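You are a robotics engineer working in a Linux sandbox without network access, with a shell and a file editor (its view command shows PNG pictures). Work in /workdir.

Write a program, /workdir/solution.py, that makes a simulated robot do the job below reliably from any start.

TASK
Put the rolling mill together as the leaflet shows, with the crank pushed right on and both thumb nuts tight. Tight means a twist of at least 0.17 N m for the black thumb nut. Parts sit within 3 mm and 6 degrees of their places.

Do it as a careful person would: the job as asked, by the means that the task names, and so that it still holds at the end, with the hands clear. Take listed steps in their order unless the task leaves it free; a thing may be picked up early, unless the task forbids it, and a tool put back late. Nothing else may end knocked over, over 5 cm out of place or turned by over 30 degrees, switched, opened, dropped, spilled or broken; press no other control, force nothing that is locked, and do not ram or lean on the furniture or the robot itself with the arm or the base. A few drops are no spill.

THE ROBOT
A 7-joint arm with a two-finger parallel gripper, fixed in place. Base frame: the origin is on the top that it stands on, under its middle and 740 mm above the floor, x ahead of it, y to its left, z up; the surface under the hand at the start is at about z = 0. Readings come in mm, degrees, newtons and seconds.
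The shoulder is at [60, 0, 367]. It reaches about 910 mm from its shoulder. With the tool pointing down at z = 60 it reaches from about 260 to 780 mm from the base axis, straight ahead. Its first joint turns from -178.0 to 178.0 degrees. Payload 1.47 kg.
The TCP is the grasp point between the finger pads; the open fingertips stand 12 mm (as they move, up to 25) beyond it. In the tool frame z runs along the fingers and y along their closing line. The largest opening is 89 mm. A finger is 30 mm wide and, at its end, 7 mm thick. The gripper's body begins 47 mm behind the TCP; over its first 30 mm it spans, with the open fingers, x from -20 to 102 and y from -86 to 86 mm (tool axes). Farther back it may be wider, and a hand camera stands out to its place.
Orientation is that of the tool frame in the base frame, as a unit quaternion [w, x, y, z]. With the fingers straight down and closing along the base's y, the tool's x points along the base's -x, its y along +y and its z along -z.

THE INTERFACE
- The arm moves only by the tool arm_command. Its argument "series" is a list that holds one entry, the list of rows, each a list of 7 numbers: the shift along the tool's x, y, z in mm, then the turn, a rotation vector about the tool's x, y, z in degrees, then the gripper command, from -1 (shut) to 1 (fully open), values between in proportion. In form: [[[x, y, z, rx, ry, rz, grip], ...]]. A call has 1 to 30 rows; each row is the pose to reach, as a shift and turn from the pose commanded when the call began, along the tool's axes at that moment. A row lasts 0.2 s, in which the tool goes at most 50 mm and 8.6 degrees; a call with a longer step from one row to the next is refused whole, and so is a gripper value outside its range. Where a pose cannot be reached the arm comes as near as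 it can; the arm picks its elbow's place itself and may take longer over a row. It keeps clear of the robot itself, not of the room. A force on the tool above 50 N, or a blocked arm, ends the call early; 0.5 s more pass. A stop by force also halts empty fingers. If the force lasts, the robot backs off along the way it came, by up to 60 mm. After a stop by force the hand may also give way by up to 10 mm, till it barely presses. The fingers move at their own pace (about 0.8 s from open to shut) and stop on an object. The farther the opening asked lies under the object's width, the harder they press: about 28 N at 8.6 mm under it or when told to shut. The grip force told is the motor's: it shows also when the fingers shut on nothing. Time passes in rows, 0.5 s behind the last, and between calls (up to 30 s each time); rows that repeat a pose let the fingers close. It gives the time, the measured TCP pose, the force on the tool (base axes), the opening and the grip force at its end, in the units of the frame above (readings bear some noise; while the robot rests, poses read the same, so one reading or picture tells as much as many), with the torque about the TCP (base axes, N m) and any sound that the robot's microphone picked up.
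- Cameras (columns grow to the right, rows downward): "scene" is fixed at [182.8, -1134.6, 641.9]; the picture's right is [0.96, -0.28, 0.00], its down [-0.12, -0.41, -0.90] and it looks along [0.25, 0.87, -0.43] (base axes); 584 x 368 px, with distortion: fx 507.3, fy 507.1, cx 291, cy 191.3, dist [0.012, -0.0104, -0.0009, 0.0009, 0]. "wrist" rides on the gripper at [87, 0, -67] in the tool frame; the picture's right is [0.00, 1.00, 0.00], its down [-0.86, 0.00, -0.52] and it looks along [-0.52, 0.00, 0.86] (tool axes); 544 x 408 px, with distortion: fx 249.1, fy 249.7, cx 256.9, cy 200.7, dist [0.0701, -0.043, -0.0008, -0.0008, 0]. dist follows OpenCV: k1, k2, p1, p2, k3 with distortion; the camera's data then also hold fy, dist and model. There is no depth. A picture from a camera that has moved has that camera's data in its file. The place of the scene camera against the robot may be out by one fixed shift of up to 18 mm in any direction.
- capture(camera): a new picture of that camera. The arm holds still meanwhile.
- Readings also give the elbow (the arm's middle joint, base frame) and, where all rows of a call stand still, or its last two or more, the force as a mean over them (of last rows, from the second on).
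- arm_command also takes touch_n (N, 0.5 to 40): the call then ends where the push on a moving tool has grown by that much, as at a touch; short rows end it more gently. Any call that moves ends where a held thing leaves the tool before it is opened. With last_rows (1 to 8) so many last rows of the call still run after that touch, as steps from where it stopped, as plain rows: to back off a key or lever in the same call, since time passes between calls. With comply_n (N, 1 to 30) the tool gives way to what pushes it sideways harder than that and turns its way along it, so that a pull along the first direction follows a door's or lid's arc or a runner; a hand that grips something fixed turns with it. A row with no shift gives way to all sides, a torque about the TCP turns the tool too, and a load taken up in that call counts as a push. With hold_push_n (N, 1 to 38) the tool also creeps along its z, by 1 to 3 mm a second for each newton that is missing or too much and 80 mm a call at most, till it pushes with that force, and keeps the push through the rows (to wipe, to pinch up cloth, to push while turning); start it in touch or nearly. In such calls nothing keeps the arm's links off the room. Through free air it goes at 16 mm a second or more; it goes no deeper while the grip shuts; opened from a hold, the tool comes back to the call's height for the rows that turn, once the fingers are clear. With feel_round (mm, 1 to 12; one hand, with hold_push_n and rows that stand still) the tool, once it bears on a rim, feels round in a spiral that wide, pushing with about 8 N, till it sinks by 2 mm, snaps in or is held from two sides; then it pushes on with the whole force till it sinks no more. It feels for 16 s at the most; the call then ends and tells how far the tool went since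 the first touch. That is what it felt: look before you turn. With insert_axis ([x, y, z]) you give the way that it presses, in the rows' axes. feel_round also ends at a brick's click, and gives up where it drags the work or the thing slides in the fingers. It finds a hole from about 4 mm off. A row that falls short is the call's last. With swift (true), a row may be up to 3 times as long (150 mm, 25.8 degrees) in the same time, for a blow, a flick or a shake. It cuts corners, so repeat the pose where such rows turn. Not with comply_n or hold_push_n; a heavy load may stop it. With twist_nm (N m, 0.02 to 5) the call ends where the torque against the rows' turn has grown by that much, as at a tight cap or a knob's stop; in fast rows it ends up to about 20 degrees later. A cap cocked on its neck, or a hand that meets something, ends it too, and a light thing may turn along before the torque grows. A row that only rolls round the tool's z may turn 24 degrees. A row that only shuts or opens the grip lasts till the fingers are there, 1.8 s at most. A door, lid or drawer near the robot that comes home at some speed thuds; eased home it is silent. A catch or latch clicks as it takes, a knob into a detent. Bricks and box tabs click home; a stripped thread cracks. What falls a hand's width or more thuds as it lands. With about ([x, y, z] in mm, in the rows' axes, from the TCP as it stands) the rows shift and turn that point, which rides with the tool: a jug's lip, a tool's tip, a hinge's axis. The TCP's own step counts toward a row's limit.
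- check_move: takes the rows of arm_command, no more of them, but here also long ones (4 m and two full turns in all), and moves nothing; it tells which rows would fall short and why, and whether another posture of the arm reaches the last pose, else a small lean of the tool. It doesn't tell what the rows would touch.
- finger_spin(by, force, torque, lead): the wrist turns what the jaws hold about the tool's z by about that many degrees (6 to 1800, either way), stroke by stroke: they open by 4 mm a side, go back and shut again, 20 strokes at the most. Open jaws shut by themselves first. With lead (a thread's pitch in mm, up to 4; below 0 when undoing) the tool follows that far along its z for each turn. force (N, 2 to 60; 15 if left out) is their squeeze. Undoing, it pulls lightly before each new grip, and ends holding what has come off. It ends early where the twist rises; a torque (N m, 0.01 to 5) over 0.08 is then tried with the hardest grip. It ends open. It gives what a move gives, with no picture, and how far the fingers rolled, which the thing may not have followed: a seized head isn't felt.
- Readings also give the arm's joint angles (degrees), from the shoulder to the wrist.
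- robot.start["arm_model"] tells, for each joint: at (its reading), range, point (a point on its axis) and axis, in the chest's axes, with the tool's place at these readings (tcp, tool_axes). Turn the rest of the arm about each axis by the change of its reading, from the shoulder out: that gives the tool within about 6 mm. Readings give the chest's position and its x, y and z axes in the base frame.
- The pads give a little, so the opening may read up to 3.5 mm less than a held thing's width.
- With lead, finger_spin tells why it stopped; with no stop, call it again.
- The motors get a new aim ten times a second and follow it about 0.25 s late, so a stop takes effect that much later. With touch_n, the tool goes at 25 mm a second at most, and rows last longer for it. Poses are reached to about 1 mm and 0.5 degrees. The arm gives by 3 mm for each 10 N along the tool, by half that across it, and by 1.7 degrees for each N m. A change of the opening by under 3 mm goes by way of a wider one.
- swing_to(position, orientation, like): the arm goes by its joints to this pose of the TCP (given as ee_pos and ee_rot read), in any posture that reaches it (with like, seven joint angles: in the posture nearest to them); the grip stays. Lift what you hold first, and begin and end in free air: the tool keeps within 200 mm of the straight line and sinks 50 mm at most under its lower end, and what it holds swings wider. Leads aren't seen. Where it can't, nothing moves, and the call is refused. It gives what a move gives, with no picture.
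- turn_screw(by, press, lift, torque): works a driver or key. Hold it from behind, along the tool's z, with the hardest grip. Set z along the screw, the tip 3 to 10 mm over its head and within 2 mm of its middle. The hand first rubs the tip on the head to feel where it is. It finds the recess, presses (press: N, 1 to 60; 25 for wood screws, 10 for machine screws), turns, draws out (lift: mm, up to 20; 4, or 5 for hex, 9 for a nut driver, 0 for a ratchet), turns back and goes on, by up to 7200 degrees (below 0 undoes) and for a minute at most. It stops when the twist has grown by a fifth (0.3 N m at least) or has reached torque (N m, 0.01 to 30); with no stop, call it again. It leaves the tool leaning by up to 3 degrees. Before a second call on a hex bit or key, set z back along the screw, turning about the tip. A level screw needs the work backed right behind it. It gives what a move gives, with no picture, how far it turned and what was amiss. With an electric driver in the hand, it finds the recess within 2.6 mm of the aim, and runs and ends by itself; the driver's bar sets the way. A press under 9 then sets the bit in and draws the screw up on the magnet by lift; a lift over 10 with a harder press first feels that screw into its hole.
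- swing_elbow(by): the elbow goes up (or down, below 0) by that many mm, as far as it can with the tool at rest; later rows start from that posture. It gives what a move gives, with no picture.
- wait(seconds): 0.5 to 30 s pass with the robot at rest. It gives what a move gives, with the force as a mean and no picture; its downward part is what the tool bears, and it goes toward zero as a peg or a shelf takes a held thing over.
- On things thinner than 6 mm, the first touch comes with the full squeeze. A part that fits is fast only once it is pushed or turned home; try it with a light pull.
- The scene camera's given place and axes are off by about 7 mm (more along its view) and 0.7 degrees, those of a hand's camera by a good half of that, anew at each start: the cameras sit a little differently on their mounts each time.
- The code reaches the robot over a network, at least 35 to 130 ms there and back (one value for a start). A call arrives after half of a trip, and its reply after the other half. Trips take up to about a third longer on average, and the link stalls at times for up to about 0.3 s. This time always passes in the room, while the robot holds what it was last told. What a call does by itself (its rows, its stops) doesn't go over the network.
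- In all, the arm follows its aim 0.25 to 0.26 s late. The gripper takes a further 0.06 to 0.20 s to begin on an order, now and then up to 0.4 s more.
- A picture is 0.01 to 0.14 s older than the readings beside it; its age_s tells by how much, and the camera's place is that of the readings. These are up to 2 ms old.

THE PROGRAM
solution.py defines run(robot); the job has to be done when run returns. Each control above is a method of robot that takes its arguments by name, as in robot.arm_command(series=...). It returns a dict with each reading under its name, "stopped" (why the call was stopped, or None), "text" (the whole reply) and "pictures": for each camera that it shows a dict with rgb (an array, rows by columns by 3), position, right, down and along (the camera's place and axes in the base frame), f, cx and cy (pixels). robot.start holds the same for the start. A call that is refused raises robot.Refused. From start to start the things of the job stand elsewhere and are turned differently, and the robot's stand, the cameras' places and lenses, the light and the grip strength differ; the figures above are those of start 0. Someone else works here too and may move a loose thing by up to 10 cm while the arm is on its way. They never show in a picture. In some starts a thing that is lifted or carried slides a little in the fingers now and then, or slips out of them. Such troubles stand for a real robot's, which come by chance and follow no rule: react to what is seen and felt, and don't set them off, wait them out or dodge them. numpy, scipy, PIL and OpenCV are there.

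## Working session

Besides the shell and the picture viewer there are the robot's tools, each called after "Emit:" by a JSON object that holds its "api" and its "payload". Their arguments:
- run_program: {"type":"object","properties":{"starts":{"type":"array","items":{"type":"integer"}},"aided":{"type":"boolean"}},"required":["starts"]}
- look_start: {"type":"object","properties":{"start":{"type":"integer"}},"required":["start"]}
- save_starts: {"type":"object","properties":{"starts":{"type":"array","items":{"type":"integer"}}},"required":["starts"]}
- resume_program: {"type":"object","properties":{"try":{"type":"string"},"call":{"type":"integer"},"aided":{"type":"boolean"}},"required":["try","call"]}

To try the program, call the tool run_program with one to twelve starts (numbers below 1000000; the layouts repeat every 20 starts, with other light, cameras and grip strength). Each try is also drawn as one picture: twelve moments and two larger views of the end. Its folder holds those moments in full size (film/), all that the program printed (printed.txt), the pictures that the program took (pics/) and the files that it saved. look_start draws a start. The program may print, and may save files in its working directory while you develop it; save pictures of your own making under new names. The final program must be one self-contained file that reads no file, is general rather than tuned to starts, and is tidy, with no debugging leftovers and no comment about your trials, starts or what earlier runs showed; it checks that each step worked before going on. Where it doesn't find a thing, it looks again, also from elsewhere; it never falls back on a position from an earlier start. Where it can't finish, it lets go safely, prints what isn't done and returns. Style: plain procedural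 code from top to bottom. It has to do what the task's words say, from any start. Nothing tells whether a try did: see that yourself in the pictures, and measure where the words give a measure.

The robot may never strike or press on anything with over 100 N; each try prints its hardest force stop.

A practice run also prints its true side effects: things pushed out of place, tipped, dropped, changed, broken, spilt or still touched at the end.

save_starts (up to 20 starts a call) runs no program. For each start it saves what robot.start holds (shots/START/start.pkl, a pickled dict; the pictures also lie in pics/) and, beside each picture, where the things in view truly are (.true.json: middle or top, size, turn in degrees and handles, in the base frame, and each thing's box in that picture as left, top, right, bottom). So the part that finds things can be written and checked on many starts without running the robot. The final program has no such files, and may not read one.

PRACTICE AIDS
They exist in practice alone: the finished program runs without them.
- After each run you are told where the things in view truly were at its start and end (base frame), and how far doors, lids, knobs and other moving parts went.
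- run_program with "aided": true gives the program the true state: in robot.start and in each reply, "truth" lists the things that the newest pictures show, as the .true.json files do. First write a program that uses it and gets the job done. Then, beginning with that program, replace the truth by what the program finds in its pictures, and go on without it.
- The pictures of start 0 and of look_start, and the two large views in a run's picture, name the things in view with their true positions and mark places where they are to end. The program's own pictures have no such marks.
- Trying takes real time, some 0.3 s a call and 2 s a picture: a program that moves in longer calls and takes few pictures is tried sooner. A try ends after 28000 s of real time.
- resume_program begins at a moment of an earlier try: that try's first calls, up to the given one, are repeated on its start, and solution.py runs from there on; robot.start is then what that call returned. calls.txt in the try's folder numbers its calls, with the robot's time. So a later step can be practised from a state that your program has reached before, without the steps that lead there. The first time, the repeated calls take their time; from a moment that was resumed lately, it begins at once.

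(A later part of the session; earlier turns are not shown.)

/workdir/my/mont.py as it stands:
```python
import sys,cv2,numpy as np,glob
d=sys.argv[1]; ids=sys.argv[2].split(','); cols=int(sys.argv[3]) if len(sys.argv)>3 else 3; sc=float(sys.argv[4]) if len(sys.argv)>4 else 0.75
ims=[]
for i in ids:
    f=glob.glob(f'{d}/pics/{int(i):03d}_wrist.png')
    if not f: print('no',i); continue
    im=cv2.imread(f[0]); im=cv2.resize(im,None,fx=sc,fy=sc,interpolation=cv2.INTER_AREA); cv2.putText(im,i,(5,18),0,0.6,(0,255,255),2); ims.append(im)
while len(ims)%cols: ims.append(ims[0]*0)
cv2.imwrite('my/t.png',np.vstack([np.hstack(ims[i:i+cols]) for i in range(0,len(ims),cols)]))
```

```bash
cd /workdir && cat src/f_look.py src/i_job.py
```

```text
# ----------------------------------------------------------------- looking

def snap():
    """A new picture. The camera's place also shows the steady offset of the tool's readings."""
    picture = make_picture(now["robot"].capture(camera="wrist")["pictures"]["wrist"], now["gap"])
    tool = picture["told"] @ inverse(LENS_ON_TOOL)
    now["bias"] = now["bias"] + 0.15 * (now["tool"] - tool)[:3, 3]
    now["tool"] = tool
    return picture


ARCS = [(370, -90, range(-72, 79, 25)), (580, 90, range(80, -71, -15))]


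def sweep(radius, twist, azimuths):
    """Pictures of the table from an arc that passes above the leaflet."""
    pictures = []
    for azimuth in azimuths:
        pose = upright_tool(azimuth, radius, 322, twist)
        travel(pose, posture_at(pose))
        pictures.append(snap())
    return pictures


def look_at(target, distance, earlier=(), apart=70):
    """Take a picture of a place from near by, from another side than the earlier pictures."""
    outward, screens = azimuth_of(target), [t for t in things if np.linalg.norm(centre_of(t) - target) > 12]
    around = target + 14 * np.vstack([np.eye(3), -np.eye(3)[:2]])
    poses, costs = [], []
    for bearing, slant, far in itertools.product(range(-150, 151, 30), (31.1, 47, -28), (1, 1.35)):
        lens = shift(*target) @ turn(Z * (outward + bearing)) @ turn(Y * (180 + slant)) @ turn(Z * -90) @ shift(z=-distance * far)
        sides = [angle_between((eye_of(p) - target)[:2], (lens[:3, 3] - target)[:2]) for p in earlier]
        poses.append(lens @ inverse(LENS_ON_TOOL))
        costs.append(differ(poses[-1], now["aim"])[1] / 40 + 6 * (far - 1) + {31.1: 0, 47: 1.5, -28: 2}[slant]
                     + max(0, apart - min(sides, default=apart)) / 8 + 2 * screened(around, lens[:3, 3], screens).sum())
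    joints, reached = postures(poses)
    reached &= np.abs(joints[:, 0]) < 92
    costs = np.array(costs) + np.abs(joints[:, 6] - now["joints"][6]) / 100 + shunned(np.array(poses))
    costs += np.maximum(np.abs(joints[:, 3] - 100) - 50, 0) / 5
    gap = now["gap"] if now["held"] else FULL_OPENING
    for k in np.flatnonzero(reached)[np.argsort(costs[reached])]:
        if room(poses[k][None], joints[k][None], gap, things, now["held"])[0] > 18:
            travel(poses[k], joints[k], None if now["held"] else gap)
            return snap()
    raise Trouble("no free view")


def views_of(place, count, distance, apart):
    """Pictures of a place from several sides."""
    views = []
    for _ in range(count):
        views.append(look_at(place, distance, views, apart))
    return views


# --------------------------------------------------------------- the steps

def make_step(kind, x, y, z, mouth):
    """A part's seat in the frame's axes, the way that leads clear of it, and how far out on that way it first meets its guide."""
    rise = 162 - z - MODELS[kind]["corners"][:, 2].min()
    way = [X * 36, X * 36 + Z * rise / 2, X * 36 + Z * rise] if kind == "crank" else [Z * rise * share for share in (0.25, 0.5, 1)]
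    return dict(kind=kind, place=shift(x, y, z), way=way, mouth=mouth)


NUT_TRAVEL = 6
STEPS = [make_step("bearing", -40, 0, 50, 76), make_step("bearing", 40, 0, 50, 76), make_step("long roller", 0, 0, 66, 28),
         make_step("bearing", -40, 0, 81, 45), make_step("bearing", 40, 0, 81, 45), make_step("grooved roller", 0, 0, 97, 28),
         make_step("pressure block", -40, 0, 112, 14), make_step("pressure block", 40, 0, 112, 14),
         make_step("guard", -62.9, 0, 12.2, 7), make_step("plate", 0, 0, 126, 22.4),
         make_step("nut", 40, 40, 136 + NUT_TRAVEL, 6.4), make_step("nut", -40, -40, 136 + NUT_TRAVEL, 6.4),
         make_step("gear", -40, 0, 136, 13.5), make_step("gear", 40, 0, 136, 13.5), make_step("handle", 0, 0, 136, 13.5),
         make_step("crank", 63.8, 0, 66, 28)]


def seat_of(step):
    return known("frame")["pose"] @ step["place"]


def way_of(step):
    return [known("frame")["pose"][:3, :3] @ shifted for shifted in step["way"]]


def seats(step, others, choice=None):
    return holds_at(step["kind"], like_poses(step["kind"], seat_of(step)), way_of(step), others, choice)


def sits(part, step, leeway=1):
    kind, pose, seat = part["kind"], part["pose"], seat_of(step)
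    if kind in ROUND:
        angle = angle_between(pose[:3, :3] @ ROUND[kind], seat[:3, :3] @ ROUND[kind])
    else:
        angle = min(differ(pose, like)[1] for like in like_poses(kind, seat))
    log(f"  sits {(inverse(seat) @ pose)[:3, 3].round(1)} {angle:.1f}") if differ(pose, seat)[0] < 30 else 0  #dev
    return differ(pose, seat)[0] < 2.7 * leeway and angle < 5.5 * leeway


def move_mill(change):
    for thing in things:
        if thing.get("seated"):
            thing["pose"] = change @ thing["pose"]


def sight_mill(picture, kind="frame"):
    """Follow the mill's small shifts by one of its big parts."""
    anchor = known(kind)
    screens = screens_for(anchor)
    pose = refine(kind, anchor["pose"], [picture], ON_TABLE, (4, 2.5, 1.5, 1), screens, most=600)
    merit = agreement(kind, pose, [picture], screens, 0.15)
    log(f"  {kind} merit {merit:.2f} moved {(inverse(anchor['pose']) @ pose)[:2, 3].round(1)} {yaw_of(inverse(anchor['pose']) @ pose):.1f}")  #dev
    if merit < 0.33 or differ(pose, anchor["pose"])[0] > 6:
        known("frame")["sure"] = False
        raise Trouble("the mill isn't where it was")
    if differ(pose, anchor["pose"])[0] < 3.5:
        pose = refine(kind, anchor["pose"], [picture], np.array([0.3, 0.3, 0, 0, 0, 0.2]), (3, 2, 1.5, 1), screens, most=600)
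        log(f"   firm {(inverse(anchor['pose']) @ pose)[:2, 3].round(1)} {yaw_of(inverse(anchor['pose']) @ pose):.1f}")  #dev
    move_mill(pose @ inverse(anchor["pose"]))


def find_mill_again():
    frame = known("frame")
    views = views_of(centre_of(frame), 3, 340, 100)
    found = find_frame(views)
    starts = [frame["pose"]] + ([] if found is None else [found, found @ turn(Z * 180)])
    poses = [refine("frame", start, views, ON_TABLE, (5, 3, 2, 1.5, 1), most=600) for start in starts]
    merits = [agreement("frame", pose, views) - differ(pose, frame["pose"])[1] / 1500 for pose in poses]
    log("  mill again", np.round(merits, 2), [np.round(differ(pose, frame["pose"]), 1) for pose in poses])  #dev
    if max(merits) < 0.2:
        raise Trouble("the mill isn't to be seen")
    move_mill(poses[np.argmax(merits)] @ inverse(frame["pose"]))
    frame["sure"] = True


def clearance(kind, poses, others):
    return np.min([distances(MODELS[kind], np.array(poses), MODELS[t["kind"]], t["pose"]) for t in others], 0)


def crank_fits(pose, margin):
    """Whether the crank could be put on a mill that stood in a pose."""
    step, fixtures = STEPS[-1], [thing for thing in fixed_things() if thing["kind"] != "frame"]
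    mill = [dict(kind="frame", pose=pose)] + [dict(kind=other["kind"], pose=pose @ other["place"]) for other in STEPS[:-1]]
    seat, way = pose @ step["place"], [pose[:3, :3] @ shifted for shifted in step["way"]]
    return clearance("crank", [shift(*shifted) @ seat for shifted in way], fixtures).min() > margin and choose_grasp(
        holds_at("crank", [seat], way, fixtures + mill))


def plan_room():
    """A grasp on the bare frame, at its place and at a place close by where the crank has room; or None."""
    frame, middle = known("frame"), shift(*centre_of(known("frame")))
    moves = [turn(Z * heading) @ shift(far) @ turn(Z * (yaw - heading))
             for far in (30, 50, 65, 80) for yaw in (0, 15, -15, 30, -30, 45, -45) for heading in range(0, 360, 20)]
    tight = min(5, clearance("frame", [frame["pose"]], besides(frame))[0] - 1)
    for margin, move in itertools.product((18, 6), moves):
        way = [middle @ part_of(move, share) @ inverse(middle) @ frame["pose"] for share in (0.1, 0.3, 0.6, 1)]
        if np.all(clearance("frame", way, besides(frame)) > (tight, tight, tight, 8)) and crank_fits(way[-1], margin):
            holds = choose_grasp(*[holds_at("frame", [pose], [], besides(frame)) for pose in (frame["pose"], way[-1])])
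            if holds:
                return holds


def make_room():
    """Slide the bare frame a little way off if the crank could not be put on where it stands."""
    frame = known("frame")
    for _ in range(3):
        get_clear(STEPS[0])
        if crank_fits(frame["pose"], 0):
            return
        holds = plan_room()
        if not holds:
            break
        reach_for(frame, holds[0])
        set_fingers(0)
        log("  frame grasp", now["gap"], now["force"], np.round(differ(holds[0]["pose"], holds[1]["pose"])), now["robot"].calls)  #dev
        if abs(now["gap"] - holds[0]["width"]) < 4:
            straight(holds[1]["pose"] @ inverse(holds[1]["grip"]), pace=3, touch_n=40)
            move_mill(now["tool"] @ holds[0]["grip"] @ inverse(frame["pose"]))
        log("  frame slid", now["gap"], now["force"], now["stopped"])  #dev
        note("slid", snap())  #dev
        now["retreat"] = [now["aim"] @ shift(z=-back) for back in (10, 22, 40, STAND_OFF)]
        set_fingers(holds[0]["opening"])
    raise Trouble("there is no room for the crank")


def locate(step):
    """A loose part for a step, with its pose well known; None if there is none to be found."""
    kind, arcs, leads = step["kind"], ARCS * 2, []
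    for _ in range(30):
        loose = [thing for thing in loose_things() if thing["kind"] == kind]
        part = max(loose, key=lambda part: (bool(part.get("handled")), part["sure"], part["merit"]), default=None)
        if part and part["sure"]:
            return part
        if part:
            if not examine(part) and part["merit"] > 0.45:
                hunt(kind, centre_of(part))
        elif leads:
            things.append(leads.pop(0))
        elif arcs:
            leads = leads_for(kind, sweep(*arcs.pop(0)))
            log("  leads", kind, [(round(float(t["merit"]), 2), centre_of(t).round().tolist(), round(angle_between(t["pose"][:3, 2], Z))) for t in leads])  #dev


def short_of(kind, rest, pose):
    """Attitudes from which a part that now lies in a pose settles into a rest: that one, and some on the way there."""
    up = min((like[2, :3] for like in like_poses(kind, pose)), key=lambda up: angle_between(up, rest[2, :3]) - up[0])
    return [rest @ turn(unit(np.cross(up, rest[2, :3])) * angle) for angle in (0, 10, 20)[:1 if kind in TOP_HEAVY else 3]]


def way_up(part):
    """The shifts that take a loose part clear of its place: straight up, or out from under the robot's stand."""
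    lifted = np.array([shift(z=height) @ part["pose"] for height in (30, 60, 90)])
    if distances(MODELS[part["kind"]], lifted, MODELS["stand"], np.eye(4)).min() > 12:
        return LIFT
    out = 45 * unit((centre_of(part) - MODELS["stand"]["middle"]) * (1, 1, 0))
    return [Z * 20, Z * 21 + out, Z * 60 + out]


def plan_stopover(part, lying, attitude, goals, dearest=np.inf):
    """A plan to lay a part on a free spot so that a second grasp takes it on to one of the goals; or None."""
    aside = set_downs(part, resting_poses(part, [attitude]))
    for _ in range(12):
        second = choose_grasp(aside, goals)
        if not second or second[0]["cost"] > dearest:
            break
        first = choose_grasp(lying, set_downs(part, like_poses(part["kind"], second[0]["pose"]), lying["choice"]))
        if first:
            return part, first[0], [first[1]["pose"]]
        aside["costs"][:, second[0]["column"]] = aside["guesses"][:, second[0]["column"]] = np.inf


def plan_aside(part, lift):
    """A plan that takes a part to a free spot, as upright as may be, or such that it can be set upright next; or None."""
    kind, pose = part["kind"], part["pose"]
    lying, rough = holds_at(kind, like_poses(kind, pose), lift, besides(part)), holds_at(kind, [pose], lift, besides(part), rough_grasps(part))
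    better = [set_downs(part, resting_poses(part, short_of(kind, rest, pose))) for rest in MODELS[kind]["rests"] if rest[2, 2] > pose[2, 2] + 0.3]
    for goals in better:
        holds = choose_grasp(lying, goals)
        if holds:
            return part, holds[0], [holds[1]["pose"]]
    for table in (lying, rough):
        plan = next(filter(None, (plan_stopover(part, table, pose, goals) for goals in better)), None)
        holds = plan or choose_grasp(table, set_downs(part, resting_poses(part, [pose]), table["choice"]))
        if holds:
            return plan or (part, holds[0], [holds[1]["pose"]])


def plan_move(part, step):
    """What to pick up, by which hold, and where to put it down if no one grasp takes the part to its seat."""
    kind, others, lift = part["kind"], besides(part), way_up(part)
    if distances(MODELS[kind], part["pose"][None], MODELS["frame"], known("frame")["pose"])[0] < 6 and centre_of(part)[2] > 30:
        lift = way_of(step) if differ(part["pose"], seat_of(step))[0] < step["mouth"] else [Z * 20, Z * 50, Z * (185 - centre_of(part)[2])]
    lying, seated = holds_at(kind, like_poses(kind, part["pose"]), lift, others), seats(step, others)
    direct = choose_grasp(lying, seated)
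    cost = direct[0]["cost"] if direct else np.inf
    plan = cost > 7 and plan_stopover(part, lying, np.eye(4), seated, cost - 3)
    plan = plan or ((part, direct[0], []) if direct else plan_aside(part, lift))
    neighbours = [t for t in loose_things() if t is not part and differ(t["pose"], part["pose"])[0] < 130]
    for neighbour in sorted(neighbours, key=lambda t: differ(t["pose"], part["pose"])[0]):
        plan = plan or plan_aside(neighbour, way_up(neighbour))
    if not plan:
        save("stuck")  #dev
        part["sure"] = False
        doubts.append(dict(part))
        raise Trouble("no way to grasp it")
    return plan


def tap_round(goal, mouth):
    """Set a part down lightly at one spot after the other round its aim, till it sinks in. How far short of the goal it ends."""
    for k in range(32):
        x, y = np.sqrt(k) * 0.5 * np.cos(2.4 * k), np.sqrt(k) * 0.3 * np.sin(2.4 * k)
        aim = shift(*known("frame")["pose"][:3, :2] @ (x, y)) @ goal
        through([shift(z=max(0, mouth + 4 - (now["aim"] - aim)[2, 3])) @ now["aim"], shift(z=mouth + 4) @ aim], 20)
        short = feel_toward(aim, Z, [mouth, 0], 3, 10)
        log(f"  tap {x:.1f} {y:.1f} {short:.1f}")  #dev
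        if short < mouth - 3.5:
            break
    return short


def set_in(step, goal):
    """Take the held part by feel along its guide. How far short of the goal it ends."""
    outward = unit(way_of(step)[0])
    corner = [shift(*way_of(step)[0]) @ goal] * (step["kind"] == "crank")
    now["retreat"] = [*corner, now["aim"]]
    through([*corner, shift(*outward * (step["mouth"] + 4)) @ goal], 20)
    if step["kind"] == "guard":
        return tap_round(goal, step["mouth"])
    base = now["force"]  #dev
    short = feel_toward(goal, outward, [step["mouth"], 0], 8, 10)
    log(f"  insert off {(inverse(seat_of(step)) @ (now['tool'] - goal))[:3, 3].round(1)} {bool(now['stopped'])} force {((now['force'] - base) @ seat_of(step)[:3, :3]).round(1)} gap {now['gap']}")  #dev
    for _ in range(3):
        if short > 2:
            follow([now["aim"]] * 2, hold_push_n=12, feel_round=3, insert_axis=(-outward @ now["aim"][:3, :3]).tolist())
            short = (now["tool"] - goal)[:3, 3] @ outward
            log("  feel:", now["stopped"], (inverse(seat_of(step)) @ (now['tool'] - goal))[:3, 3].round(1), ((now['force'] - base) @ seat_of(step)[:3, :3]).round(1), now["text"].count("heard") and now["text"].split("heard")[1])  #dev
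            note("feel", snap())  #dev
    return short


def check_seat(part, step, felt_home):
    """Look whether a part that was let go sits; where it was felt to, a rougher agreement will do."""
    kind, seat, picture, screens = part["kind"], part["pose"], snap(), screens_for(part)
    note("after", picture)  #dev
    play = np.r_[1 + 4 * (step["way"][0] != 0), 3, 3, 3]
    pose = refine(kind, seat, [picture], play, screens=screens, axes=seat_of(step)[:3, :3])
    merit = agreement(kind, pose, [picture], screens, 0.2)
    log(f"  after merit {merit:.2f} {felt_home}")  #dev
    part["sure"] = merit > (0.4 if felt_home else 0.55) and sits(dict(part, pose=pose), step)
    if not part["sure"]:
        found = examine(part) or hunt(kind, centre_of(part))
        if felt_home and (not found or sits(found, step, 2)):
            things[:] = besides(found) + [dict(part, sure=True)]


def insert(step, hold):
    """Bring the held part over its seat, set it in, and look whether it sits."""
    part, like = now["held"], inverse(seat_of(step)) @ hold["pose"]
    travel(shift(*hold["way"][-1]) @ hold["pose"] @ inverse(part["grip"]), hold["clear_posture"])
    picture = snap()
    note("hover", picture)  #dev
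    if not measure_grip(picture):
        part["tries"] = np.inf
        raise Trouble("it doesn't sit in the fingers as it did")
    sight_mill(picture, "plate" if step["kind"] in ("gear", "handle") else "frame")
    part["tries"] += 1
    short = set_in(step, seat_of(step) @ like @ inverse(part["grip"]))
    if short > min(5, step["mouth"] - 3) or short < -7:
        raise Trouble("it won't go in")
    thuds = now["thuds"]
    let_go(hold)
    part["pose"] = seat_of(step) @ like
    check_seat(part, step, -4 < short < 2 and thuds == now["thuds"])


def get_clear(step):
    """After a trouble: draw back, and look for what was dropped or moved."""
    part, place = now["held"], now["tool"][:3, 3]
    if part and abs(now["gap"] - part["gap"]) > 4:
        now["held"] = None
        set_fingers(0)
        part.update(gap=now["gap"], width=max(part["width"], round(now["gap"])), tries=np.inf)
        now["held"] = part if now["gap"] > 3 else None
    draw_back()
    if not known("frame")["sure"]:
        find_mill_again()
    if part and not now["held"]:
        hunt(step["kind"], place, [seat_of(step)])


def fit(step):
    """Get a part onto its seat, with new attempts where something goes wrong."""
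    for _ in range(30):
        try:
            get_clear(step)
            if now["held"]:
                holds = now["held"]["tries"] < 2 and choose_grasp(seats(step, things, present_grasp()))
                if holds:
                    insert(step, holds[0])
                else:
                    put_down()
                continue
            part = locate(step)
            if not part:
                break
            if sits(part, step):
                part["seated"] = True
                return part
            part, hold, aside = plan_move(part, step)
            log(f" {part['kind']} {'ROUGH ' * hold['rough']}aside={bool(aside)} cost {hold['cost']:.1f} lean {angle_between((hold['pose'] @ inverse(hold['grip']))[:3, 2], -Z):.0f} call {now['robot'].calls} t={now['clock']:.0f}")  #dev
            if not part["sure"]:
                examine(part)
                continue
            pick(part, hold)
            if aside:
                put_down(aside)
        except (Trouble, now["robot"].Refused) as trouble:
            print(f"{step['kind']}: {trouble}")
    raise Trouble(f"the {step['kind']} couldn't be fitted")


# The wrist is wound back beforehand, so that its strokes of half a turn stay clear of its stop.
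SPIN_TWISTS = range(70, 131, 15)


def spin_nut(tool, loosen):
    """Come down round a nut and turn it till the twist is well over what is asked. True if it got there."""
    now["retreat"] = [now["aim"]]
    straight(tool @ shift(z=-20), pace=22)
    if feel_toward(tool, Z, [], 6, 0) > 2.5:
        raise Trouble("the fingers met something")
    for by in [-240] * loosen + [1800] * 3:
        reply = reading(now["robot"].finger_spin(by=by, force=15, torque=0.26 if by > 0 else 0.4, lead=float(np.sign(by))))
        now.update(aim=now["tool"], opening=now["gap"])
        log("  spin", reply["clock"], (inverse(tool) @ now['tool'])[:3, 3].round(1), reply["fingers rolled"], reply["strokes"], reply["stopped"], now["text"].count("heard") and now["text"].split("heard")[1])  #dev
        if now["stopped"] and by > 0:
            break
    tight = "torque asked for" in (now["stopped"] or "")
    set_fingers(max(now["gap"], 36))
    now["retreat"] = [now["aim"] @ shift(z=-back) for back in (10, 22, 40, STAND_OFF)]
    draw_back()
    return tight


def tighten(nut, step):
    """Screw down a nut that has been set on its stud, and see that it bears on the plate."""
    spin, tight = one_grasp(shift(z=10.5) @ turn(X * 180) @ shift(z=4.5 - fingertip(25)), 25), False
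    for _ in range(5):
        try:
            get_clear(step)
            outward = shift(*nut["pose"][:3, 3]) @ turn(Z * azimuth_of(nut["pose"][:3, 3]))
            holds = choose_grasp(holds_at("nut", [outward @ turn(Z * twist) for twist in SPIN_TWISTS], LIFT[:1], besides(nut), spin))
            if not holds:
                break
            tool = holds[0]["pose"] @ inverse(holds[0]["grip"])
            travel(tool @ shift(z=-STAND_OFF), holds[0]["back_posture"], holds[0]["opening"])
            picture, screens, before = snap(), screens_for(nut), nut["pose"]
            note("nut", picture)  #dev
            sight_mill(picture)
            poses = [refine("nut", shift(z=-down) @ seat_of(step), [picture], np.r_[0, 0, 9, 0, 0, 0], screens=screens) for down in (0, 3, 6)]
            nut["pose"] = max(poses, key=lambda pose: agreement("nut", pose, [picture], screens))
            rise = (nut["pose"] - seat_of(step))[2, 3] + NUT_TRAVEL
            log(f"  nut rise {rise:.1f} merit {agreement('nut', nut['pose'], [picture], screens):.2f} tight {tight}")  #dev
            if tight and rise < 2.5:
                return
            tight = spin_nut(shift(*(nut["pose"] - before)[:3, 3]) @ tool, loosen=tight)
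        except (Trouble, now["robot"].Refused) as trouble:
            print(f"nut: {trouble}")
    raise Trouble("a nut couldn't be tightened")


def take_stock(pictures):
    """Find the loose parts: first those that are plainly seen, then the rest between them."""
    for plainly in (True, False):
        for part in find_parts(pictures, list(filter(lacking, WANTED)), centre_of(known("frame")), 560):
            kind, pose = part["kind"], part["pose"]
            part["sure"] = part["merit"] > 0.52 and rested(kind, pose) is not None and (pose[2, 2] > 0.9 or "roller" in kind)
            if lacking(kind) and (part["sure"] if plainly else part["merit"] > 0.33):
                things.append(part)


def survey():
    """Find the frame, the easel, the trays and the parts, and the camera's true seat on the hand."""
    del things[1:]
    straight(shift(z=max(0, 370 - now["aim"][2, 3])) @ now["aim"])
    pose = upright_tool(-35, 250, 350, 0)
    travel(pose, posture_at(pose))
    pictures = [snap()]
    now["white"] = white_of(pictures)
    for arc in ARCS:
        pictures += sweep(*arc)
        pose = find_frame(pictures)
        if pose is not None:
            break
    else:
        raise Trouble("the frame isn't to be found")
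    frame = dict(kind="frame", pose=pose, seated=True, sure=True)
    frame["pose"] = refine("frame", pose, best_views(pictures, centre_of(frame), 8), ON_TABLE, (4, 3, 2, 1.5), calibrate=True)
    things.append(frame)
    things.append(find_easel(pictures))
    pictures += views_of(centre_of(frame), 4, 260, 85)
    views = best_views(pictures, centre_of(frame), 10)
    pose = max([frame["pose"], frame["pose"] @ turn(Z * 180)], key=lambda pose: agreement("frame", pose, views))
    frame["pose"] = refine("frame", pose, views, ON_TABLE, (4, 3, 2, 1.5, 1, 1), calibrate=True, most=600)
    log(f"frame {frame['pose'][:2, 3].round(1)} {yaw_of(frame['pose']):.1f} merit {agreement('frame', frame['pose'], views):.2f} easel {things[2]['merit']:.2f} mount {now['mount'][:3, 3].round(1)} {turn_of(now['mount']).round(2)} white {now['white'].round(2)}")  #dev
    if agreement("frame", frame["pose"], views) < 0.3:
        raise Trouble("the frame isn't clearly seen")
    places = list(plain_oblongs(pictures, 276, 250, 2))
    for place in sorted(places, key=lambda place: differ(place, now["tool"])[0]):
        pictures += views_of(place[:3, 3], 2, 330, 100)
    things.extend(find_trays(pictures, places))
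    pickle.dump(dict(pictures=slim(pictures), things=slim(things), mount=now["mount"], white=now["white"]), open("survey.pkl", "wb"))  #dev
    take_stock(pictures)
    log("found", " ".join(f"{t['kind'][:4]} {t['merit']:.2f}{'' if t.get('sure', 1) else '?'}" for t in things[2:]))  #dev


def withdraw():
    """Put down what is still held, and raise the hand clear of everything."""
    if now["held"] and now["gap"] < 3:
        now["held"] = None
    draw_back()
    if now["held"]:
        put_down()
    pose = upright_tool(azimuth_of(now["tool"][:3, 3]), 400, 360, 0)
    travel(pose, posture_at(pose), FULL_OPENING)


def insist(action):
    """Carry an action out, in up to three goes. True if it got done."""
    for _ in range(3):
        try:
            action()
            return True
        except (Trouble, now["robot"].Refused) as trouble:
            print(trouble)
    return False


def run(robot):
    first = dev_begin(robot)  #dev
    if first is None:  #dev
        first = 0 if insist(survey) else None  #dev
    left = STEPS[first:] if first is not None else list(STEPS)  #dev
    #final begin(robot)
    #final left = list(STEPS)
    try:
        if first is None:  #dev
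        #final if not insist(survey):
            raise Trouble("the table couldn't be made out")
        if first == 0:  #dev
            insist(make_room)  #dev
        #final insist(make_room)
        while left:
            save(16 - len(left))  #dev
            part = fit(left[0])
            if part["kind"] == "nut" and os.path.exists("/workdir/my/nospin"): left.pop(0); continue  #dev
            if part["kind"] == "nut":
                tighten(part, left[0])
            left.pop(0)
    except Trouble as trouble:
        print(f"Not done: {', '.join(step['kind'] for step in left)} ({trouble})")
    insist(withdraw)
    save("end")  #dev
```

```bash
cd /workdir && python3 my/mont.py runs/033_start73 304,309,315,317,319,321,325,327,329 3 0.8
```

```text
(no output)
```

View /workdir/my/t.png

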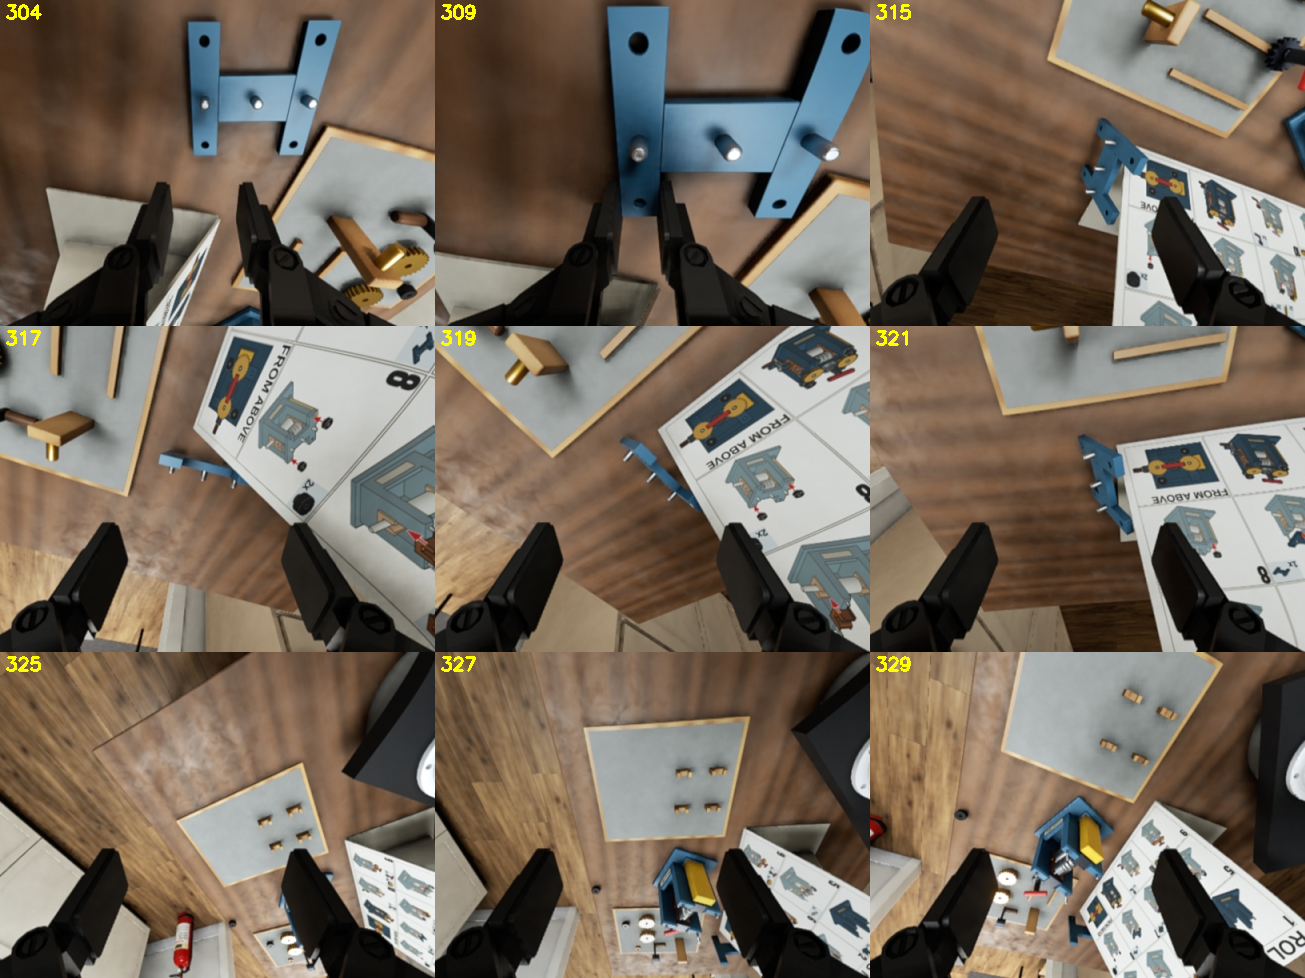

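```bash
cd /workdir && cat src/h_work.py && ls runs/033_start73 | grep state
```

```text
# ---------------------------------------------------------------- handling

LIFT = [Z * 20, Z * 60]
TOP_HEAVY = ("guard", "crank")


def besides(part):
    return [thing for thing in things if thing is not part]


def screens_for(part):
    held = [dict(kind=now["held"]["kind"], pose=now["tool"] @ now["held"]["grip"])] if now["held"] else []
    return [t for t in besides(part) if t["kind"] != "roller tray" or "roller" in part["kind"]] + held


def feel_toward(goal, outward, marks, force, beyond=5):
    """Move along a line to just beyond the goal, slowly at the marked distances from it, till the tool
    meets something. How far short of the goal it ends."""
    places, place = [], (now["aim"] - goal)[:3, 3] @ outward
    while place > -beyond:
        ahead = [mark + 2.5 for mark in marks if mark - 3 < place] or [place]
        place = max(place - 45, min(place - 1.7, max(ahead)), -beyond)
        places.append(shift(*outward * place) @ goal)
    free = follow(places, touch_n=force)
    short = (now["tool"] - goal)[:3, 3] @ outward
    if not free:
        now["aim"] = shift(*outward * short) @ goal
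    return short


def set_fingers(opening):
    follow([now["aim"]], opening)


def rested(kind, pose):
    """The pose put flat on what lies under it, if it nearly is; else None."""
    model = MODELS[kind]
    middle = carry(pose, model["middle"])
    for rest in model["rests"]:
        up = pose[:3, :3] @ rest[2, :3]
        if kind in ROUND:
            along, rise = pose[:3, :3] @ ROUND[kind], rest[2, :3] @ ROUND[kind]
            up = rise * along + np.sqrt(max(0, 1 - rise ** 2)) * unit(Z - along[2] * along)
        flat = shift(*middle) @ turn(unit(np.cross(up, Z)) * angle_between(up, Z)) @ shift(*-middle) @ pose
        drops = floors_for(kind, middle) - carry(flat, model["corners"])[:, 2].min()
        flat = shift(z=min(drops, key=abs)) @ flat
        if np.abs(carry(flat, model["corners"]) - carry(pose, model["corners"]))[:, 2].max() < 2.4 and up[2] > 0:
            return flat


def adopt(kind, place, views, reach, closely, hints):
    """Take the likeliest part of a kind that the views show near a place into the known things, with any others plainly seen there."""
    near = [t for t in loose_things() if np.abs(centre_of(t) - place).max() < reach and best_views(views, centre_of(t), 1, besides(t))]
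    stale = [t for t in near if not t["sure"] or agreement(t["kind"], t["pose"], views, besides(t)) < 0.25]
    for thing in stale:
        things[:] = besides(thing)
    found = find_parts(views, [other for other in WANTED if other == kind or lacking(other)], place, reach, closely, hints)
    log("  look", closely, kind, place.round(), [(t["kind"][:4] * (t["kind"] != kind), round(float(t["merit"]), 2), centre_of(t).round().tolist(), round(angle_between(t["pose"][:3, 2], Z))) for t in found[:3]])  #dev
    part = max((t for t in found if t["kind"] == kind and t["merit"] > 0.35), default=None,
               key=lambda part: part["merit"] - np.linalg.norm((centre_of(part) - place)[:2]) / 700)
    things.extend(t for t in found if t is part or t["merit"] > 0.6 and np.linalg.norm((centre_of(t) - centre_of(known("frame")))[:2]) > 90)
    things.extend(dict(t, sure=False) for t in stale if lacking(t["kind"]) and not overlap(t, loose_things()))
    log("   stale", [(t["kind"], centre_of(t).round().tolist()) for t in stale]) if stale else 0  #dev
    return part


def examine(part):
    """Look from two sides at where a part was thought to be, and put what is found there in its stead."""
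    kind, place = part["kind"], centre_of(part)
    part["looks"] = part.get("looks", 0) + 1
    if part["looks"] > 3:
        things[:] = besides(part)
    views = views_of(place, 2, 150 + 1.2 * MODELS[kind]["radius"], 70)
    things[:] = besides(part)
    note("examine", views[0]); note("examine2", views[1])  #dev
    new = adopt(kind, place, views, 120, 3, [part["pose"]])
    if new:
        new.update(handled=part.get("handled"), examined=True, sure=np.linalg.norm(centre_of(new) - place) < (45 if new["merit"] > 0.5 else 15))
    else:
        doubts.append(dict(part))
    return new


def hunt(kind, place, hints=()):
    """Look from all sides round a place for a part that was dropped or moved there."""
    place = np.r_[place[:2], 25]
    views = views_of(place, 4, 290, 85)
    for view in views: note("hunt", view)  #dev
    part = adopt(kind, place, views, 240, 6, hints)
    if part:
        part["handled"] = True
    return part


def confirm(part, picture):
    """Sharpen a part's pose with a new picture from near by."""
    kind, screens = part["kind"], screens_for(part)
    flat = rested(kind, part["pose"])
    pose = refine(kind, part["pose"] if flat is None else flat, [picture], ON_TABLE, (5, 3, 2, 1.5, 1), screens)
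    distance = differ(pose, part["pose"])[0]
    if flat is None:
        pose = refine(kind, pose, [picture] + part["views"], LOOSE, (2, 1.5, 1, 1), screens)
    merit = agreement(kind, pose, [picture], screens, 0.4)
    log(f"  confirm flat={flat is not None} merit {merit:.2f} moved {distance:.1f} {np.round(differ(pose, part['pose']), 1)} tilt {angle_between(pose[:3, 2], Z):.0f}")  #dev
    if merit < max(0.3, (0.42 if part.get("examined") else 0.47) - mistrust(part)) or distance > 5:
        if merit > 0.2:
            doubts.append(dict(part))
        raise Trouble("it doesn't lie as it seemed to")
    part["pose"] = pose


def fit_in_hand(picture, pose, play):
    """How well, and in which pose, the held part fits a picture."""
    MODELS["fingers"] = make_model(finger_solids(now["gap"] + 1)[::2], spacing=9)
    kind, tool = now["held"]["kind"], now["tool"]
    views, screens = [dict(picture, free=np.ones_like(picture["free"]))], [dict(kind="fingers", pose=tool)]
    pose = refine(kind, pose, views, np.array(play), (4, 2.5, 1.5, 1, 1), screens, axes=tool[:3, :3], most=400)
    return agreement(kind, pose, views, screens, 0.3), pose


def measure_grip(picture):
    """Read from a picture how the part sits between the fingers, where it may have slid down or turned. True if that is clear."""
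    part, pads = now["held"], now["tool"] @ shift(z=fingertip(now["gap"]) - 8)
    before = now["tool"] @ part["grip"]
    fits = [fit_in_hand(picture, shift(z=-drop) @ before, (0.15, 1, 0, 0, 0.2, 0)) for drop in range(11 if part["tries"] < np.inf else 25)]
    drop = np.argmax([merit - (0.04 + 0.006 * k) * (k > 0) for k, (merit, _) in enumerate(fits)])
    merit, pose = fits[drop]
    log(f"  grip {merit:.2f} drop {drop}", np.round([f[0] for f in fits], 2) if drop else "", "SLID" * int(drop > 0))  #dev
    turns = [pads @ turn(Y * angle * a) @ inverse(pads) for angle in (4, 11, 20, 30, 42, 55, 70) for a in BOTH]
    better, turned = max((fit_in_hand(picture, change @ before, (3, 1, 3, 0, 8, 0)) for change in turns), key=lambda fit: fit[0])
    if better > merit + 0.12 and differ(turned, pose)[1] > 2.5:
        log(f"  TURNED {better:.2f} {differ(turned, pose)[1]:.0f}")  #dev
        part.update(grip=inverse(now["tool"]) @ turned, tries=np.inf)
        raise Trouble("it has turned in the fingers")
    part["grip"] = inverse(now["tool"]) @ pose
    return merit > min(0.33, 0.8 * part["merit"])


def reach_for(part, hold):
    """Bring the open fingers round a part, after a last look at it. The tool's pose for the grasp."""
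    like = inverse(part["pose"]) @ hold["pose"]
    travel(hold["pose"] @ inverse(hold["grip"]) @ shift(z=-STAND_OFF), hold["back_posture"], hold["opening"])
    part["sure"], now["retreat"] = False, [now["aim"]]
    picture = snap()
    note("before", picture)  #dev
    confirm(part, picture)
    tool = part["pose"] @ like @ inverse(hold["grip"])
    straight(tool @ shift(z=-24), pace=22)
    if feel_toward(tool, -tool[:3, 2], [], 6, 0) > 3:
        balk(tool, "the fingers met something")
    return tool


def pick(part, hold):
    """Grasp a part and lift it clear."""
    tool = reach_for(part, hold)
    set_fingers(0)
    log(f"  grasp off {(inverse(tool) @ now['tool'])[:3, 3].round(1)} gap {now['gap']} of {hold['width']} force {now['force']}")  #dev
    if now["gap"] < 4 or not hold["rough"] and not -4.5 < now["gap"] - hold["width"] < 2.5:
        set_fingers(hold["opening"])
        doubts.append(dict(part))
        balk(tool, "the grasp missed")
    picture = snap()
    miss = (inverse(now["tool"]) @ tool)[:3, 3]
    things[:] = besides(part)
    part.update(grip=shift(miss[0], 0, miss[2]) @ hold["grip"], gap=now["gap"], width=hold["width"], handled=True, views=[],
                tries=np.inf if hold["rough"] else 0)
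    now.update(held=part, retreat=[shift(*step) @ tool for step in hold["way"]])
    note("closed", picture)  #dev
    merit, pose = fit_in_hand(picture, now["tool"] @ part["grip"], (1, 1.5, 0, 0, 0.3, 0))
    log(f"  closed {merit:.2f} {((carry(pose, MODELS[part['kind']]['middle']) - carry(now['tool'] @ part['grip'], MODELS[part['kind']]['middle'])) @ now['tool'][:3, :3]).round(1)} {differ(pose, now['tool'] @ part['grip'])[1]:.1f}")  #dev
    part.update(grip=inverse(now["tool"]) @ pose, merit=merit)
    draw_back()


def draw_back():
    """Leave a tight place by the way that was noted on coming in."""
    through(now["retreat"], 20)
    now["retreat"] = []


def let_go(hold):
    """Open the fingers and draw them back."""
    part = now["held"]
    part["pose"] = now["tool"] @ part["grip"]
    things.append(part)
    now.update(held=None, retreat=[now["aim"] @ shift(z=-back) for back in (10, 22, 40, STAND_OFF)])
    set_fingers(hold["opening"])
    draw_back()


def present_grasp():
    return one_grasp(inverse(now["held"]["grip"]), now["held"]["width"])


def put_down(poses=()):
    """Set the held part down in one of the poses, or else wherever it can rest."""
    part = now["held"]
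    rests = MODELS[part["kind"]]["rests"] + [now["tool"] @ part["grip"]]
    holds = poses and choose_grasp(set_downs(part, poses, present_grasp()))
    holds = holds or choose_grasp(set_downs(part, resting_poses(part, rests), present_grasp()))
    if not holds:
        raise Trouble("no place to put it down")
    travel(shift(*LIFT[-1]) @ holds[0]["pose"] @ inverse(part["grip"]), holds[0]["clear_posture"])
    picture = snap()
    note("aside", picture)  #dev
    if not measure_grip(picture):
        part["tries"] = np.inf
    tool, now["retreat"] = holds[0]["pose"] @ inverse(part["grip"]), [now["aim"]]
    straight(shift(z=25) @ tool, pace=25)
    short = feel_toward(tool, Z, [10, 5, 0], 4, 8)
    log(f"  put down short {short:.1f} {bool(now['stopped'])} force {now['force']} tilt {angle_between(holds[0]['pose'][:3, 2], Z):.0f}")  #dev
    let_go(holds[0])
    flat = rested(part["kind"], part["pose"])
    part.update(sure=flat is not None and flat[2, 2] > 0.99 and part["tries"] == 0 and part["kind"] not in TOP_HEAVY, merit=1, examined=False)


def free_spots(part, count):
    """Level places on the table or a tray, in easy reach and far from all other things."""
    trays = [t for t in things if "tray" in t["kind"]]
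    outline_points = np.vstack([carry(t["pose"], MODELS[t["kind"]]["corners"]) for t in trays + [known("frame")]])
    hull = ConvexHull(outline_points[:, :2]).equations
    spots = np.array([upright_tool(azimuth, radius, 4, 0)[:3, 3] for azimuth in range(-90, 91, 3) for radius in range(300, 601, 20)])
    on_tray = np.max([inside(t, spots) for t in trays], 0) > 0
    rim = np.min([np.abs((np.abs(carry(inverse(t["pose"]), spots)[:, :2]) - MODELS[t["kind"]]["half"][:2]).max(1)) for t in trays], 0)
    rim = np.where(on_tray, rim, np.minimum(rim, -(spots[:, :2] @ hull[:, :2].T + hull[:, 2]).max(1)))
    clear = np.full(len(spots), 130.0)
    for thing in besides(part):
        skin = carry(thing["pose"], MODELS[thing["kind"]]["skin"])
        skin = skin[skin[:, 2] > 9]
        if len(skin):
            clear = np.minimum(clear, np.where(inside(thing, spots + 10 * Z) > 0, 0, KDTree(skin[:, :2]).query(spots[:, :2])[0]))
    merits = np.minimum(clear, rim - MODELS[part["kind"]]["half"][:2].max() + 95) - np.abs(np.linalg.norm((spots - now["shoulder"])[:, :2], axis=1) - 430) / 5
    merits[rim < 25] = -np.inf
    chosen = []
    for _ in range(count):
        best = merits.argmax()
        chosen.append(np.r_[spots[best, :2], 8 * on_tray[best]])
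        merits[np.linalg.norm(spots - spots[best], axis=1) < 70] = -np.inf
    return chosen



def resting_poses(part, attitudes):
    """Poses of a part on free spots, in each of the attitudes and turned every way."""
    model = MODELS[part["kind"]]
    return [shift(*spot) @ turn(Z * yaw) @ shift(*-carry(rest, model["middle"])[:2], -carry(rest, model["corners"])[:, 2].min()) @ rest
            for spot in free_spots(part, 2) for rest in attitudes for yaw in range(0, 360, 30)]


def set_downs(part, poses, choice=None):
    """The table of grasps for setting a part down in one of the poses; upright is liked best."""
    table = holds_at(part["kind"], poses, LIFT, besides(part), choice, fall=0 if part["kind"] in TOP_HEAVY else 12)
    for name in ("costs", "guesses"):
        table[name] += [angle_between(pose[:3, 2], Z) / 3 for pose in poses]
    return table
state_0_36.pkl
state_1_55.pkl
state_2_73.pkl
state_3_92.pkl
state_4_110.pkl
state_5_151.pkl
state_6_186.pkl
state_7_204.pkl
state_8_221.pkl
state_9_239.pkl
state_end_366.pkl
```

```bash
cd /workdir && cat src/g_plan.py; cat my/mock.py | head -40
```

```text
# ------------------------------------------------------------------ grasps

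# Where a part can be pinched: middle, closing line, width, and how much less it is liked.
HOLDS = {
    "frame": [((40 * a, 32 * b, z), X, 16, z / 60) for a in BOTH for b in BOTH for z in (85, 110)],
    "bearing": [((0, 0, 22), X, 24, 0), ((0, 0, 12), X, 24, 1), ((0, 0, 16), Y, 34, 2)] + [((6 * a, 0, 21), Y, 34, 2.5) for a in BOTH],
    "pressure block": [((0, 0, 7), X, 24, 0), ((0, 0, 7), Y, 34, 2), ((0, 0, 6), Z, 12, 3)],
    "long roller": [((-4, 0, 0), Y, 30, 0)],
    "grooved roller": [((-7, 0, 0), Y, 30, 0)],
    "guard": [((-1, 0, 87), Y, 44, 0), ((-1, 0, 98), Y, 44, 0.7), ((0, 0, 90), X, 19, 2), ((0, 0, 14), Y, 44, 3)],
    "plate": [((0, 0, 6), Y, 36, 0), ((40, 35, 6), X, 22, 3), ((40, -35, 6), X, 22, 3)],
    "nut": [((0, 0, 10.5), Y, 25, 0), ((0, 0, 8), Y, 25, 1.5), ((0, 0, 7.5), Z, 15, 3)],
    "gear": [((0, 0, 6.5), Y, 48, 0)],
    "handle": [((0, 0, 30), Y, 15, 0), ((0, 0, 46), X, 56, 2)] + [((0, 0, 6.5), carry(turn(Z * a), X), 33, 2) for a in range(0, 180, 30)],
    "crank": [((0, 0, 0), X, 25, 2), ((22, 0, -39.7), Z, 14, 3)] + [((3, 0, 0), carry(turn(X * a), Y), 22, 0) for a in range(-36, 37, 18)],
}
# Where that middle lies on the pads: how far from their end, how far aside, and how much less it is liked.
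PAD_SPOTS = [(11, 0, 0), (7, 0, 0.4), (4, 0, 1)] + [(deep, aside * a, cost) for a in BOTH for deep, aside, cost in
                                                     ((6, 6, 0.9), (3, 7, 1.7), (4.5, 10, 1.9), (3, 12, 3.4))]
ROUND = {"long roller": X, "grooved roller": X, "nut": Z, "gear": Z}


def make_choice(kind, tools, widths, costs, rough=False):
    """A choice of grasps: the tool's poses in a part's own axes, the widths held and the costs; only those where the hand fits round it."""
    tools, widths, costs = np.array(tools), np.array(widths), np.array(costs, float)
    fits = np.isfinite(costs)
    for width in set(widths):
        fits[widths == width] &= distances(hand_model(width + 3), tools[widths == width], MODELS[kind], np.eye(4), 3) > 0.5
    return dict(tools=tools[fits], widths=widths[fits], costs=costs[fits], rough=rough)


@functools.cache
def grasps(kind):
    tools, widths, costs = [], [], []
    for (middle, closing, width, cost), side, (deep, aside, more) in itertools.product(HOLDS[kind], BOTH, PAD_SPOTS):
        square = shift(*middle)
        ahead = X if closing[2] else -Z
        square[:3, :3] = np.transpose([np.cross(closing * side, ahead), closing * side, ahead])
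        for angle in np.arange(0, 360, 10):
            tools.append(square @ turn(Y * angle) @ shift(aside, 0, deep - fingertip(width)))
            widths.append(width)
            costs.append(cost + more)
    return make_choice(kind, tools, widths, costs)


def one_grasp(tool, width):
    return dict(tools=tool[None], widths=np.array([width]), costs=np.zeros(1), rough=False)


def rough_grasps(part):
    """Grasps that pinch a part from any side as it lies, for when none of its faces can be met squarely."""
    skin, middles = carry(part["pose"], MODELS[part["kind"]]["skin"]), {hold[0] for hold in HOLDS[part["kind"]]}
    tools, widths, costs = [], [], []
    for middle, yaw, lean in itertools.product(middles, range(0, 360, 15), range(-60, 61, 15)):
        square = shift(*carry(part["pose"], middle)) @ turn(Z * yaw) @ turn(Y * (180 + lean))
        for deep, aside, cost in PAD_SPOTS:
            points = carry(inverse(square), skin) - (aside, 0, deep)
            points = points[(np.abs(points[:, 0]) < 15) & (np.abs(points[:, 2] + 19) < 19)]
            low, high = (points[:, 1].min(), points[:, 1].max()) if len(points) else (0, 0)
            if 8 < high - low < 70:
                skew = angle_between(points[points[:, 1] > high - 1.5].mean(0) - points[points[:, 1] < low + 1.5].mean(0), Y)
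                tools.append(inverse(part["pose"]) @ square @ shift(aside, (low + high) / 2, deep - fingertip(high - low)))
                widths.append(round(high - low))
                costs.append(cost + (skew / 12) ** 2 if skew < 40 else np.inf)
    return make_choice(part["kind"], tools, widths, costs, rough=True)


def like_poses(kind, pose):
    """The poses in which a part looks and works the same."""
    step = 10 if "roller" in kind else MODELS[kind]["period"] or 10
    return [pose @ turn(ROUND.get(kind, Z) * angle) for angle in range(0, 360, step)]


def holds_at(kind, poses, way, others, choice=None, fall=0):
    """The table of a choice of grasps (rows) on a part at any of the poses (columns), with a first guess at their costs.
    The way lists the shifts that take the part clear of its place. Fall is how far above it the part may be let go."""
    choice = choice or grasps(kind)
    given = len(choice["tools"]) == 1
    tools = np.array(poses)[None] @ choice["tools"][:, None]
    along, places = tools[..., :3, 2], tools[..., :3, 3]
    lean = np.degrees(np.arccos(np.clip(-along[..., 2], -1, 1)))
    wrist = places - 247 * along - now["shoulder"]
    axial = np.sum(wrist * along, -1)
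    stretch = np.hypot(axial, np.linalg.norm(wrist - axial[..., None] * along, axis=-1) - 76)
    facing = np.arctan2(tools[..., 1, 0] + tools[..., 0, 1], tools[..., 0, 0] - tools[..., 1, 1])
    twist = np.abs((np.degrees(np.arctan2(wrist[..., 1], wrist[..., 0]) - facing) + 180) % 360 - 180)
    x, y, z, height = np.moveaxis(tools[..., 2, :], -1, 0)
    widths = choice["widths"][:, None]
    clear = height - [min(8, carry(pose, MODELS[kind]["corners"])[:, 2].min()) for pose in poses]
    clear += np.min([fingertip(widths) * z - 15 * abs(x) - (widths / 2 + 7) * abs(y), 103 * x - 56 * z - 3, -56 * x - 68 * z - 3], 0)
    rise = np.clip(2.5 - clear, 0, fall)
    tools[..., 2, 3] += rise
    costs = (lean / 30) ** 2 + (twist / 160) ** 4 + (np.maximum(stretch - 600, 0) / 35) ** 2 + (np.maximum(280 - stretch, 0) / 50) ** 2
    costs += rise / 3 + shunned(tools) + 4 * np.maximum(stretch - 644, 0)
    costs[(lean > 66) | (twist > 167) | (stretch > 649) | (clear + rise < 1.2)] = np.inf
    return dict(kind=kind, poses=poses, way=way, others=others, choice=choice, tools=tools, guesses=costs,
                costs=costs.copy(), sifted=np.isinf(costs) | given, slack=1.5 * given, tried={})


def cramped(least):
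    return np.where(least < 1.2, np.inf, np.maximum(0, 6 - least) ** 2 / 8)


def sift_holds(table, elsewhere):
    """Add to the guessed costs of the most promising entries how cramped the shut hand is."""
    rows, columns = np.nonzero(~table["sifted"])
    best = np.argpartition(table["costs"][rows, columns] + elsewhere[rows], min(150, len(rows) - 1))[:151]
    widths = table["choice"]["widths"][rows[best]]
    for width in set(widths):
        entries = rows[best[widths == width]], columns[best[widths == width]]
        table["costs"][entries] += cramped(room(table["tools"][entries], None, width, table["others"], most=6))
        table["sifted"][entries] = True


def try_hold(table, row, column):
    """Check one entry of such a table for reach and room all the way in and out, and put its true cost in."""
    kind, tool = table["kind"], table["tools"][row, column]
    grip, width = inverse(table["choice"]["tools"][row]), table["choice"]["widths"][row]
    part = dict(kind=kind, pose=tool @ grip)
    drawn = [shift(*step) @ tool for step in [(0, 0, 0), *table["way"]]]
    backs = [tool @ shift(z=-back) for back in (0, 10, 25, 50, STAND_OFF)]
    joints, reached = postures(drawn + backs)
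    openings = np.minimum(width + np.array([18, 11, 6]), FULL_OPENING)
    rooms = np.zeros(len(openings))
    if reached.all():
        rooms += [room(backs, joints[len(drawn):], opening, table["others"] + [part], most=10).min() for opening in openings]
    best = np.argmax(rooms + 0.05 * openings)
    least = min(rooms[best], room(drawn, joints[:len(drawn)], width, table["others"], most=10).min())
    table["costs"][row, column] = table["guesses"][row, column] + cramped(least + table["slack"])
    if np.isinf(table["costs"][row, column]):
        table["costs"] += 0.4 * (np.einsum("rcij,ij->rc", table["tools"][..., :3, :3], tool[:3, :3]) > 2.98)
    table["tried"][row, column] = dict(pose=part["pose"], grip=grip, width=width, rough=table["choice"]["rough"],
                                       column=column, opening=openings[best], way=table["way"],
                                       clear_posture=joints[len(drawn) - 1], back_posture=joints[-1])


def choose_grasp(*tables):
    """The best grasp that works in all the tables: its entry in each of them, or None."""
    for _ in range(400):
        least = [tables[0]["choice"]["costs"]] + [table["costs"].min(1) for table in tables]
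        totals = sum(least)
        if not np.isfinite(totals).any():
            break
        row = int(totals.argmin())
        entries = [(table, row, int(table["costs"][row].argmin())) for table in tables]
        unsifted = [k for k, (table, row, column) in enumerate(entries) if not table["sifted"][row, column]]
        untried = [entry for entry in entries if entry[1:] not in entry[0]["tried"]]
        if unsifted:
            k = unsifted[-1]
            sift_holds(tables[k], sum(least[:k + 1] + least[k + 2:]))
        elif untried:
            try_hold(*untried[-1])
        else:
            return [dict(table["tried"][row, column], cost=totals[row]) for table, row, column in entries]
"""kinematic mock: exact motion, no pictures"""
class Mock:
    class Refused(Exception): pass
    def __init__(s,n):
        s.start=start(n); w,x,y,z=s.start['ee_rot']; s.T=shift(*s.start['ee_pos']); s.T[:3,:3]=Rotation.from_quat([x,y,z,w]).as_matrix(); s.q=np.array(s.start['joint angles']); s.t=0; s.gap=89.; s.n=0
    def rep(s):
        x,y,z,w=Rotation.from_matrix(s.T[:3,:3]).as_quat(); s.n+=1
        return {'stopped':None,'text':'','clock':s.t,'ee_pos':s.T[:3,3].tolist(),'ee_rot':[w,x,y,z],'ft_force':[0,0,0],'ft_torque':[0,0,0],'finger_gap':s.gap,'joint angles':s.q.tolist()}
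    def arm_command(s,series,**o):
        T0=s.T; assert 1<=len(series[0])<=30
        for r in series[0]:
            T=T0@shift(*r[:3])@turn(np.array(r[3:6])); d,a=differ(s.T,T); assert d<=50 and a<=8.6,(d,a); s.T=T; s.t+=.2; s.gap=44.5*(r[6]+1)
            s.q=postures([T],s.q)[0][0]
        s.t+=.6; return s.rep()
    def swing_to(s,position,orientation,like):
        w,x,y,z=orientation; s.T=shift(*position); s.T[:3,:3]=Rotation.from_quat([x,y,z,w]).as_matrix(); s.q=np.array(like); s.t+=4; return s.rep()
    def capture(s,camera):
        p=dict(s.start['pictures']['wrist']); L=s.T@LENS_ON_TOOL; p['position']=L[:3,3]; p['right'],p['down'],p['along']=L[:3,:3].T; return {'pictures':{'wrist':p}}
```

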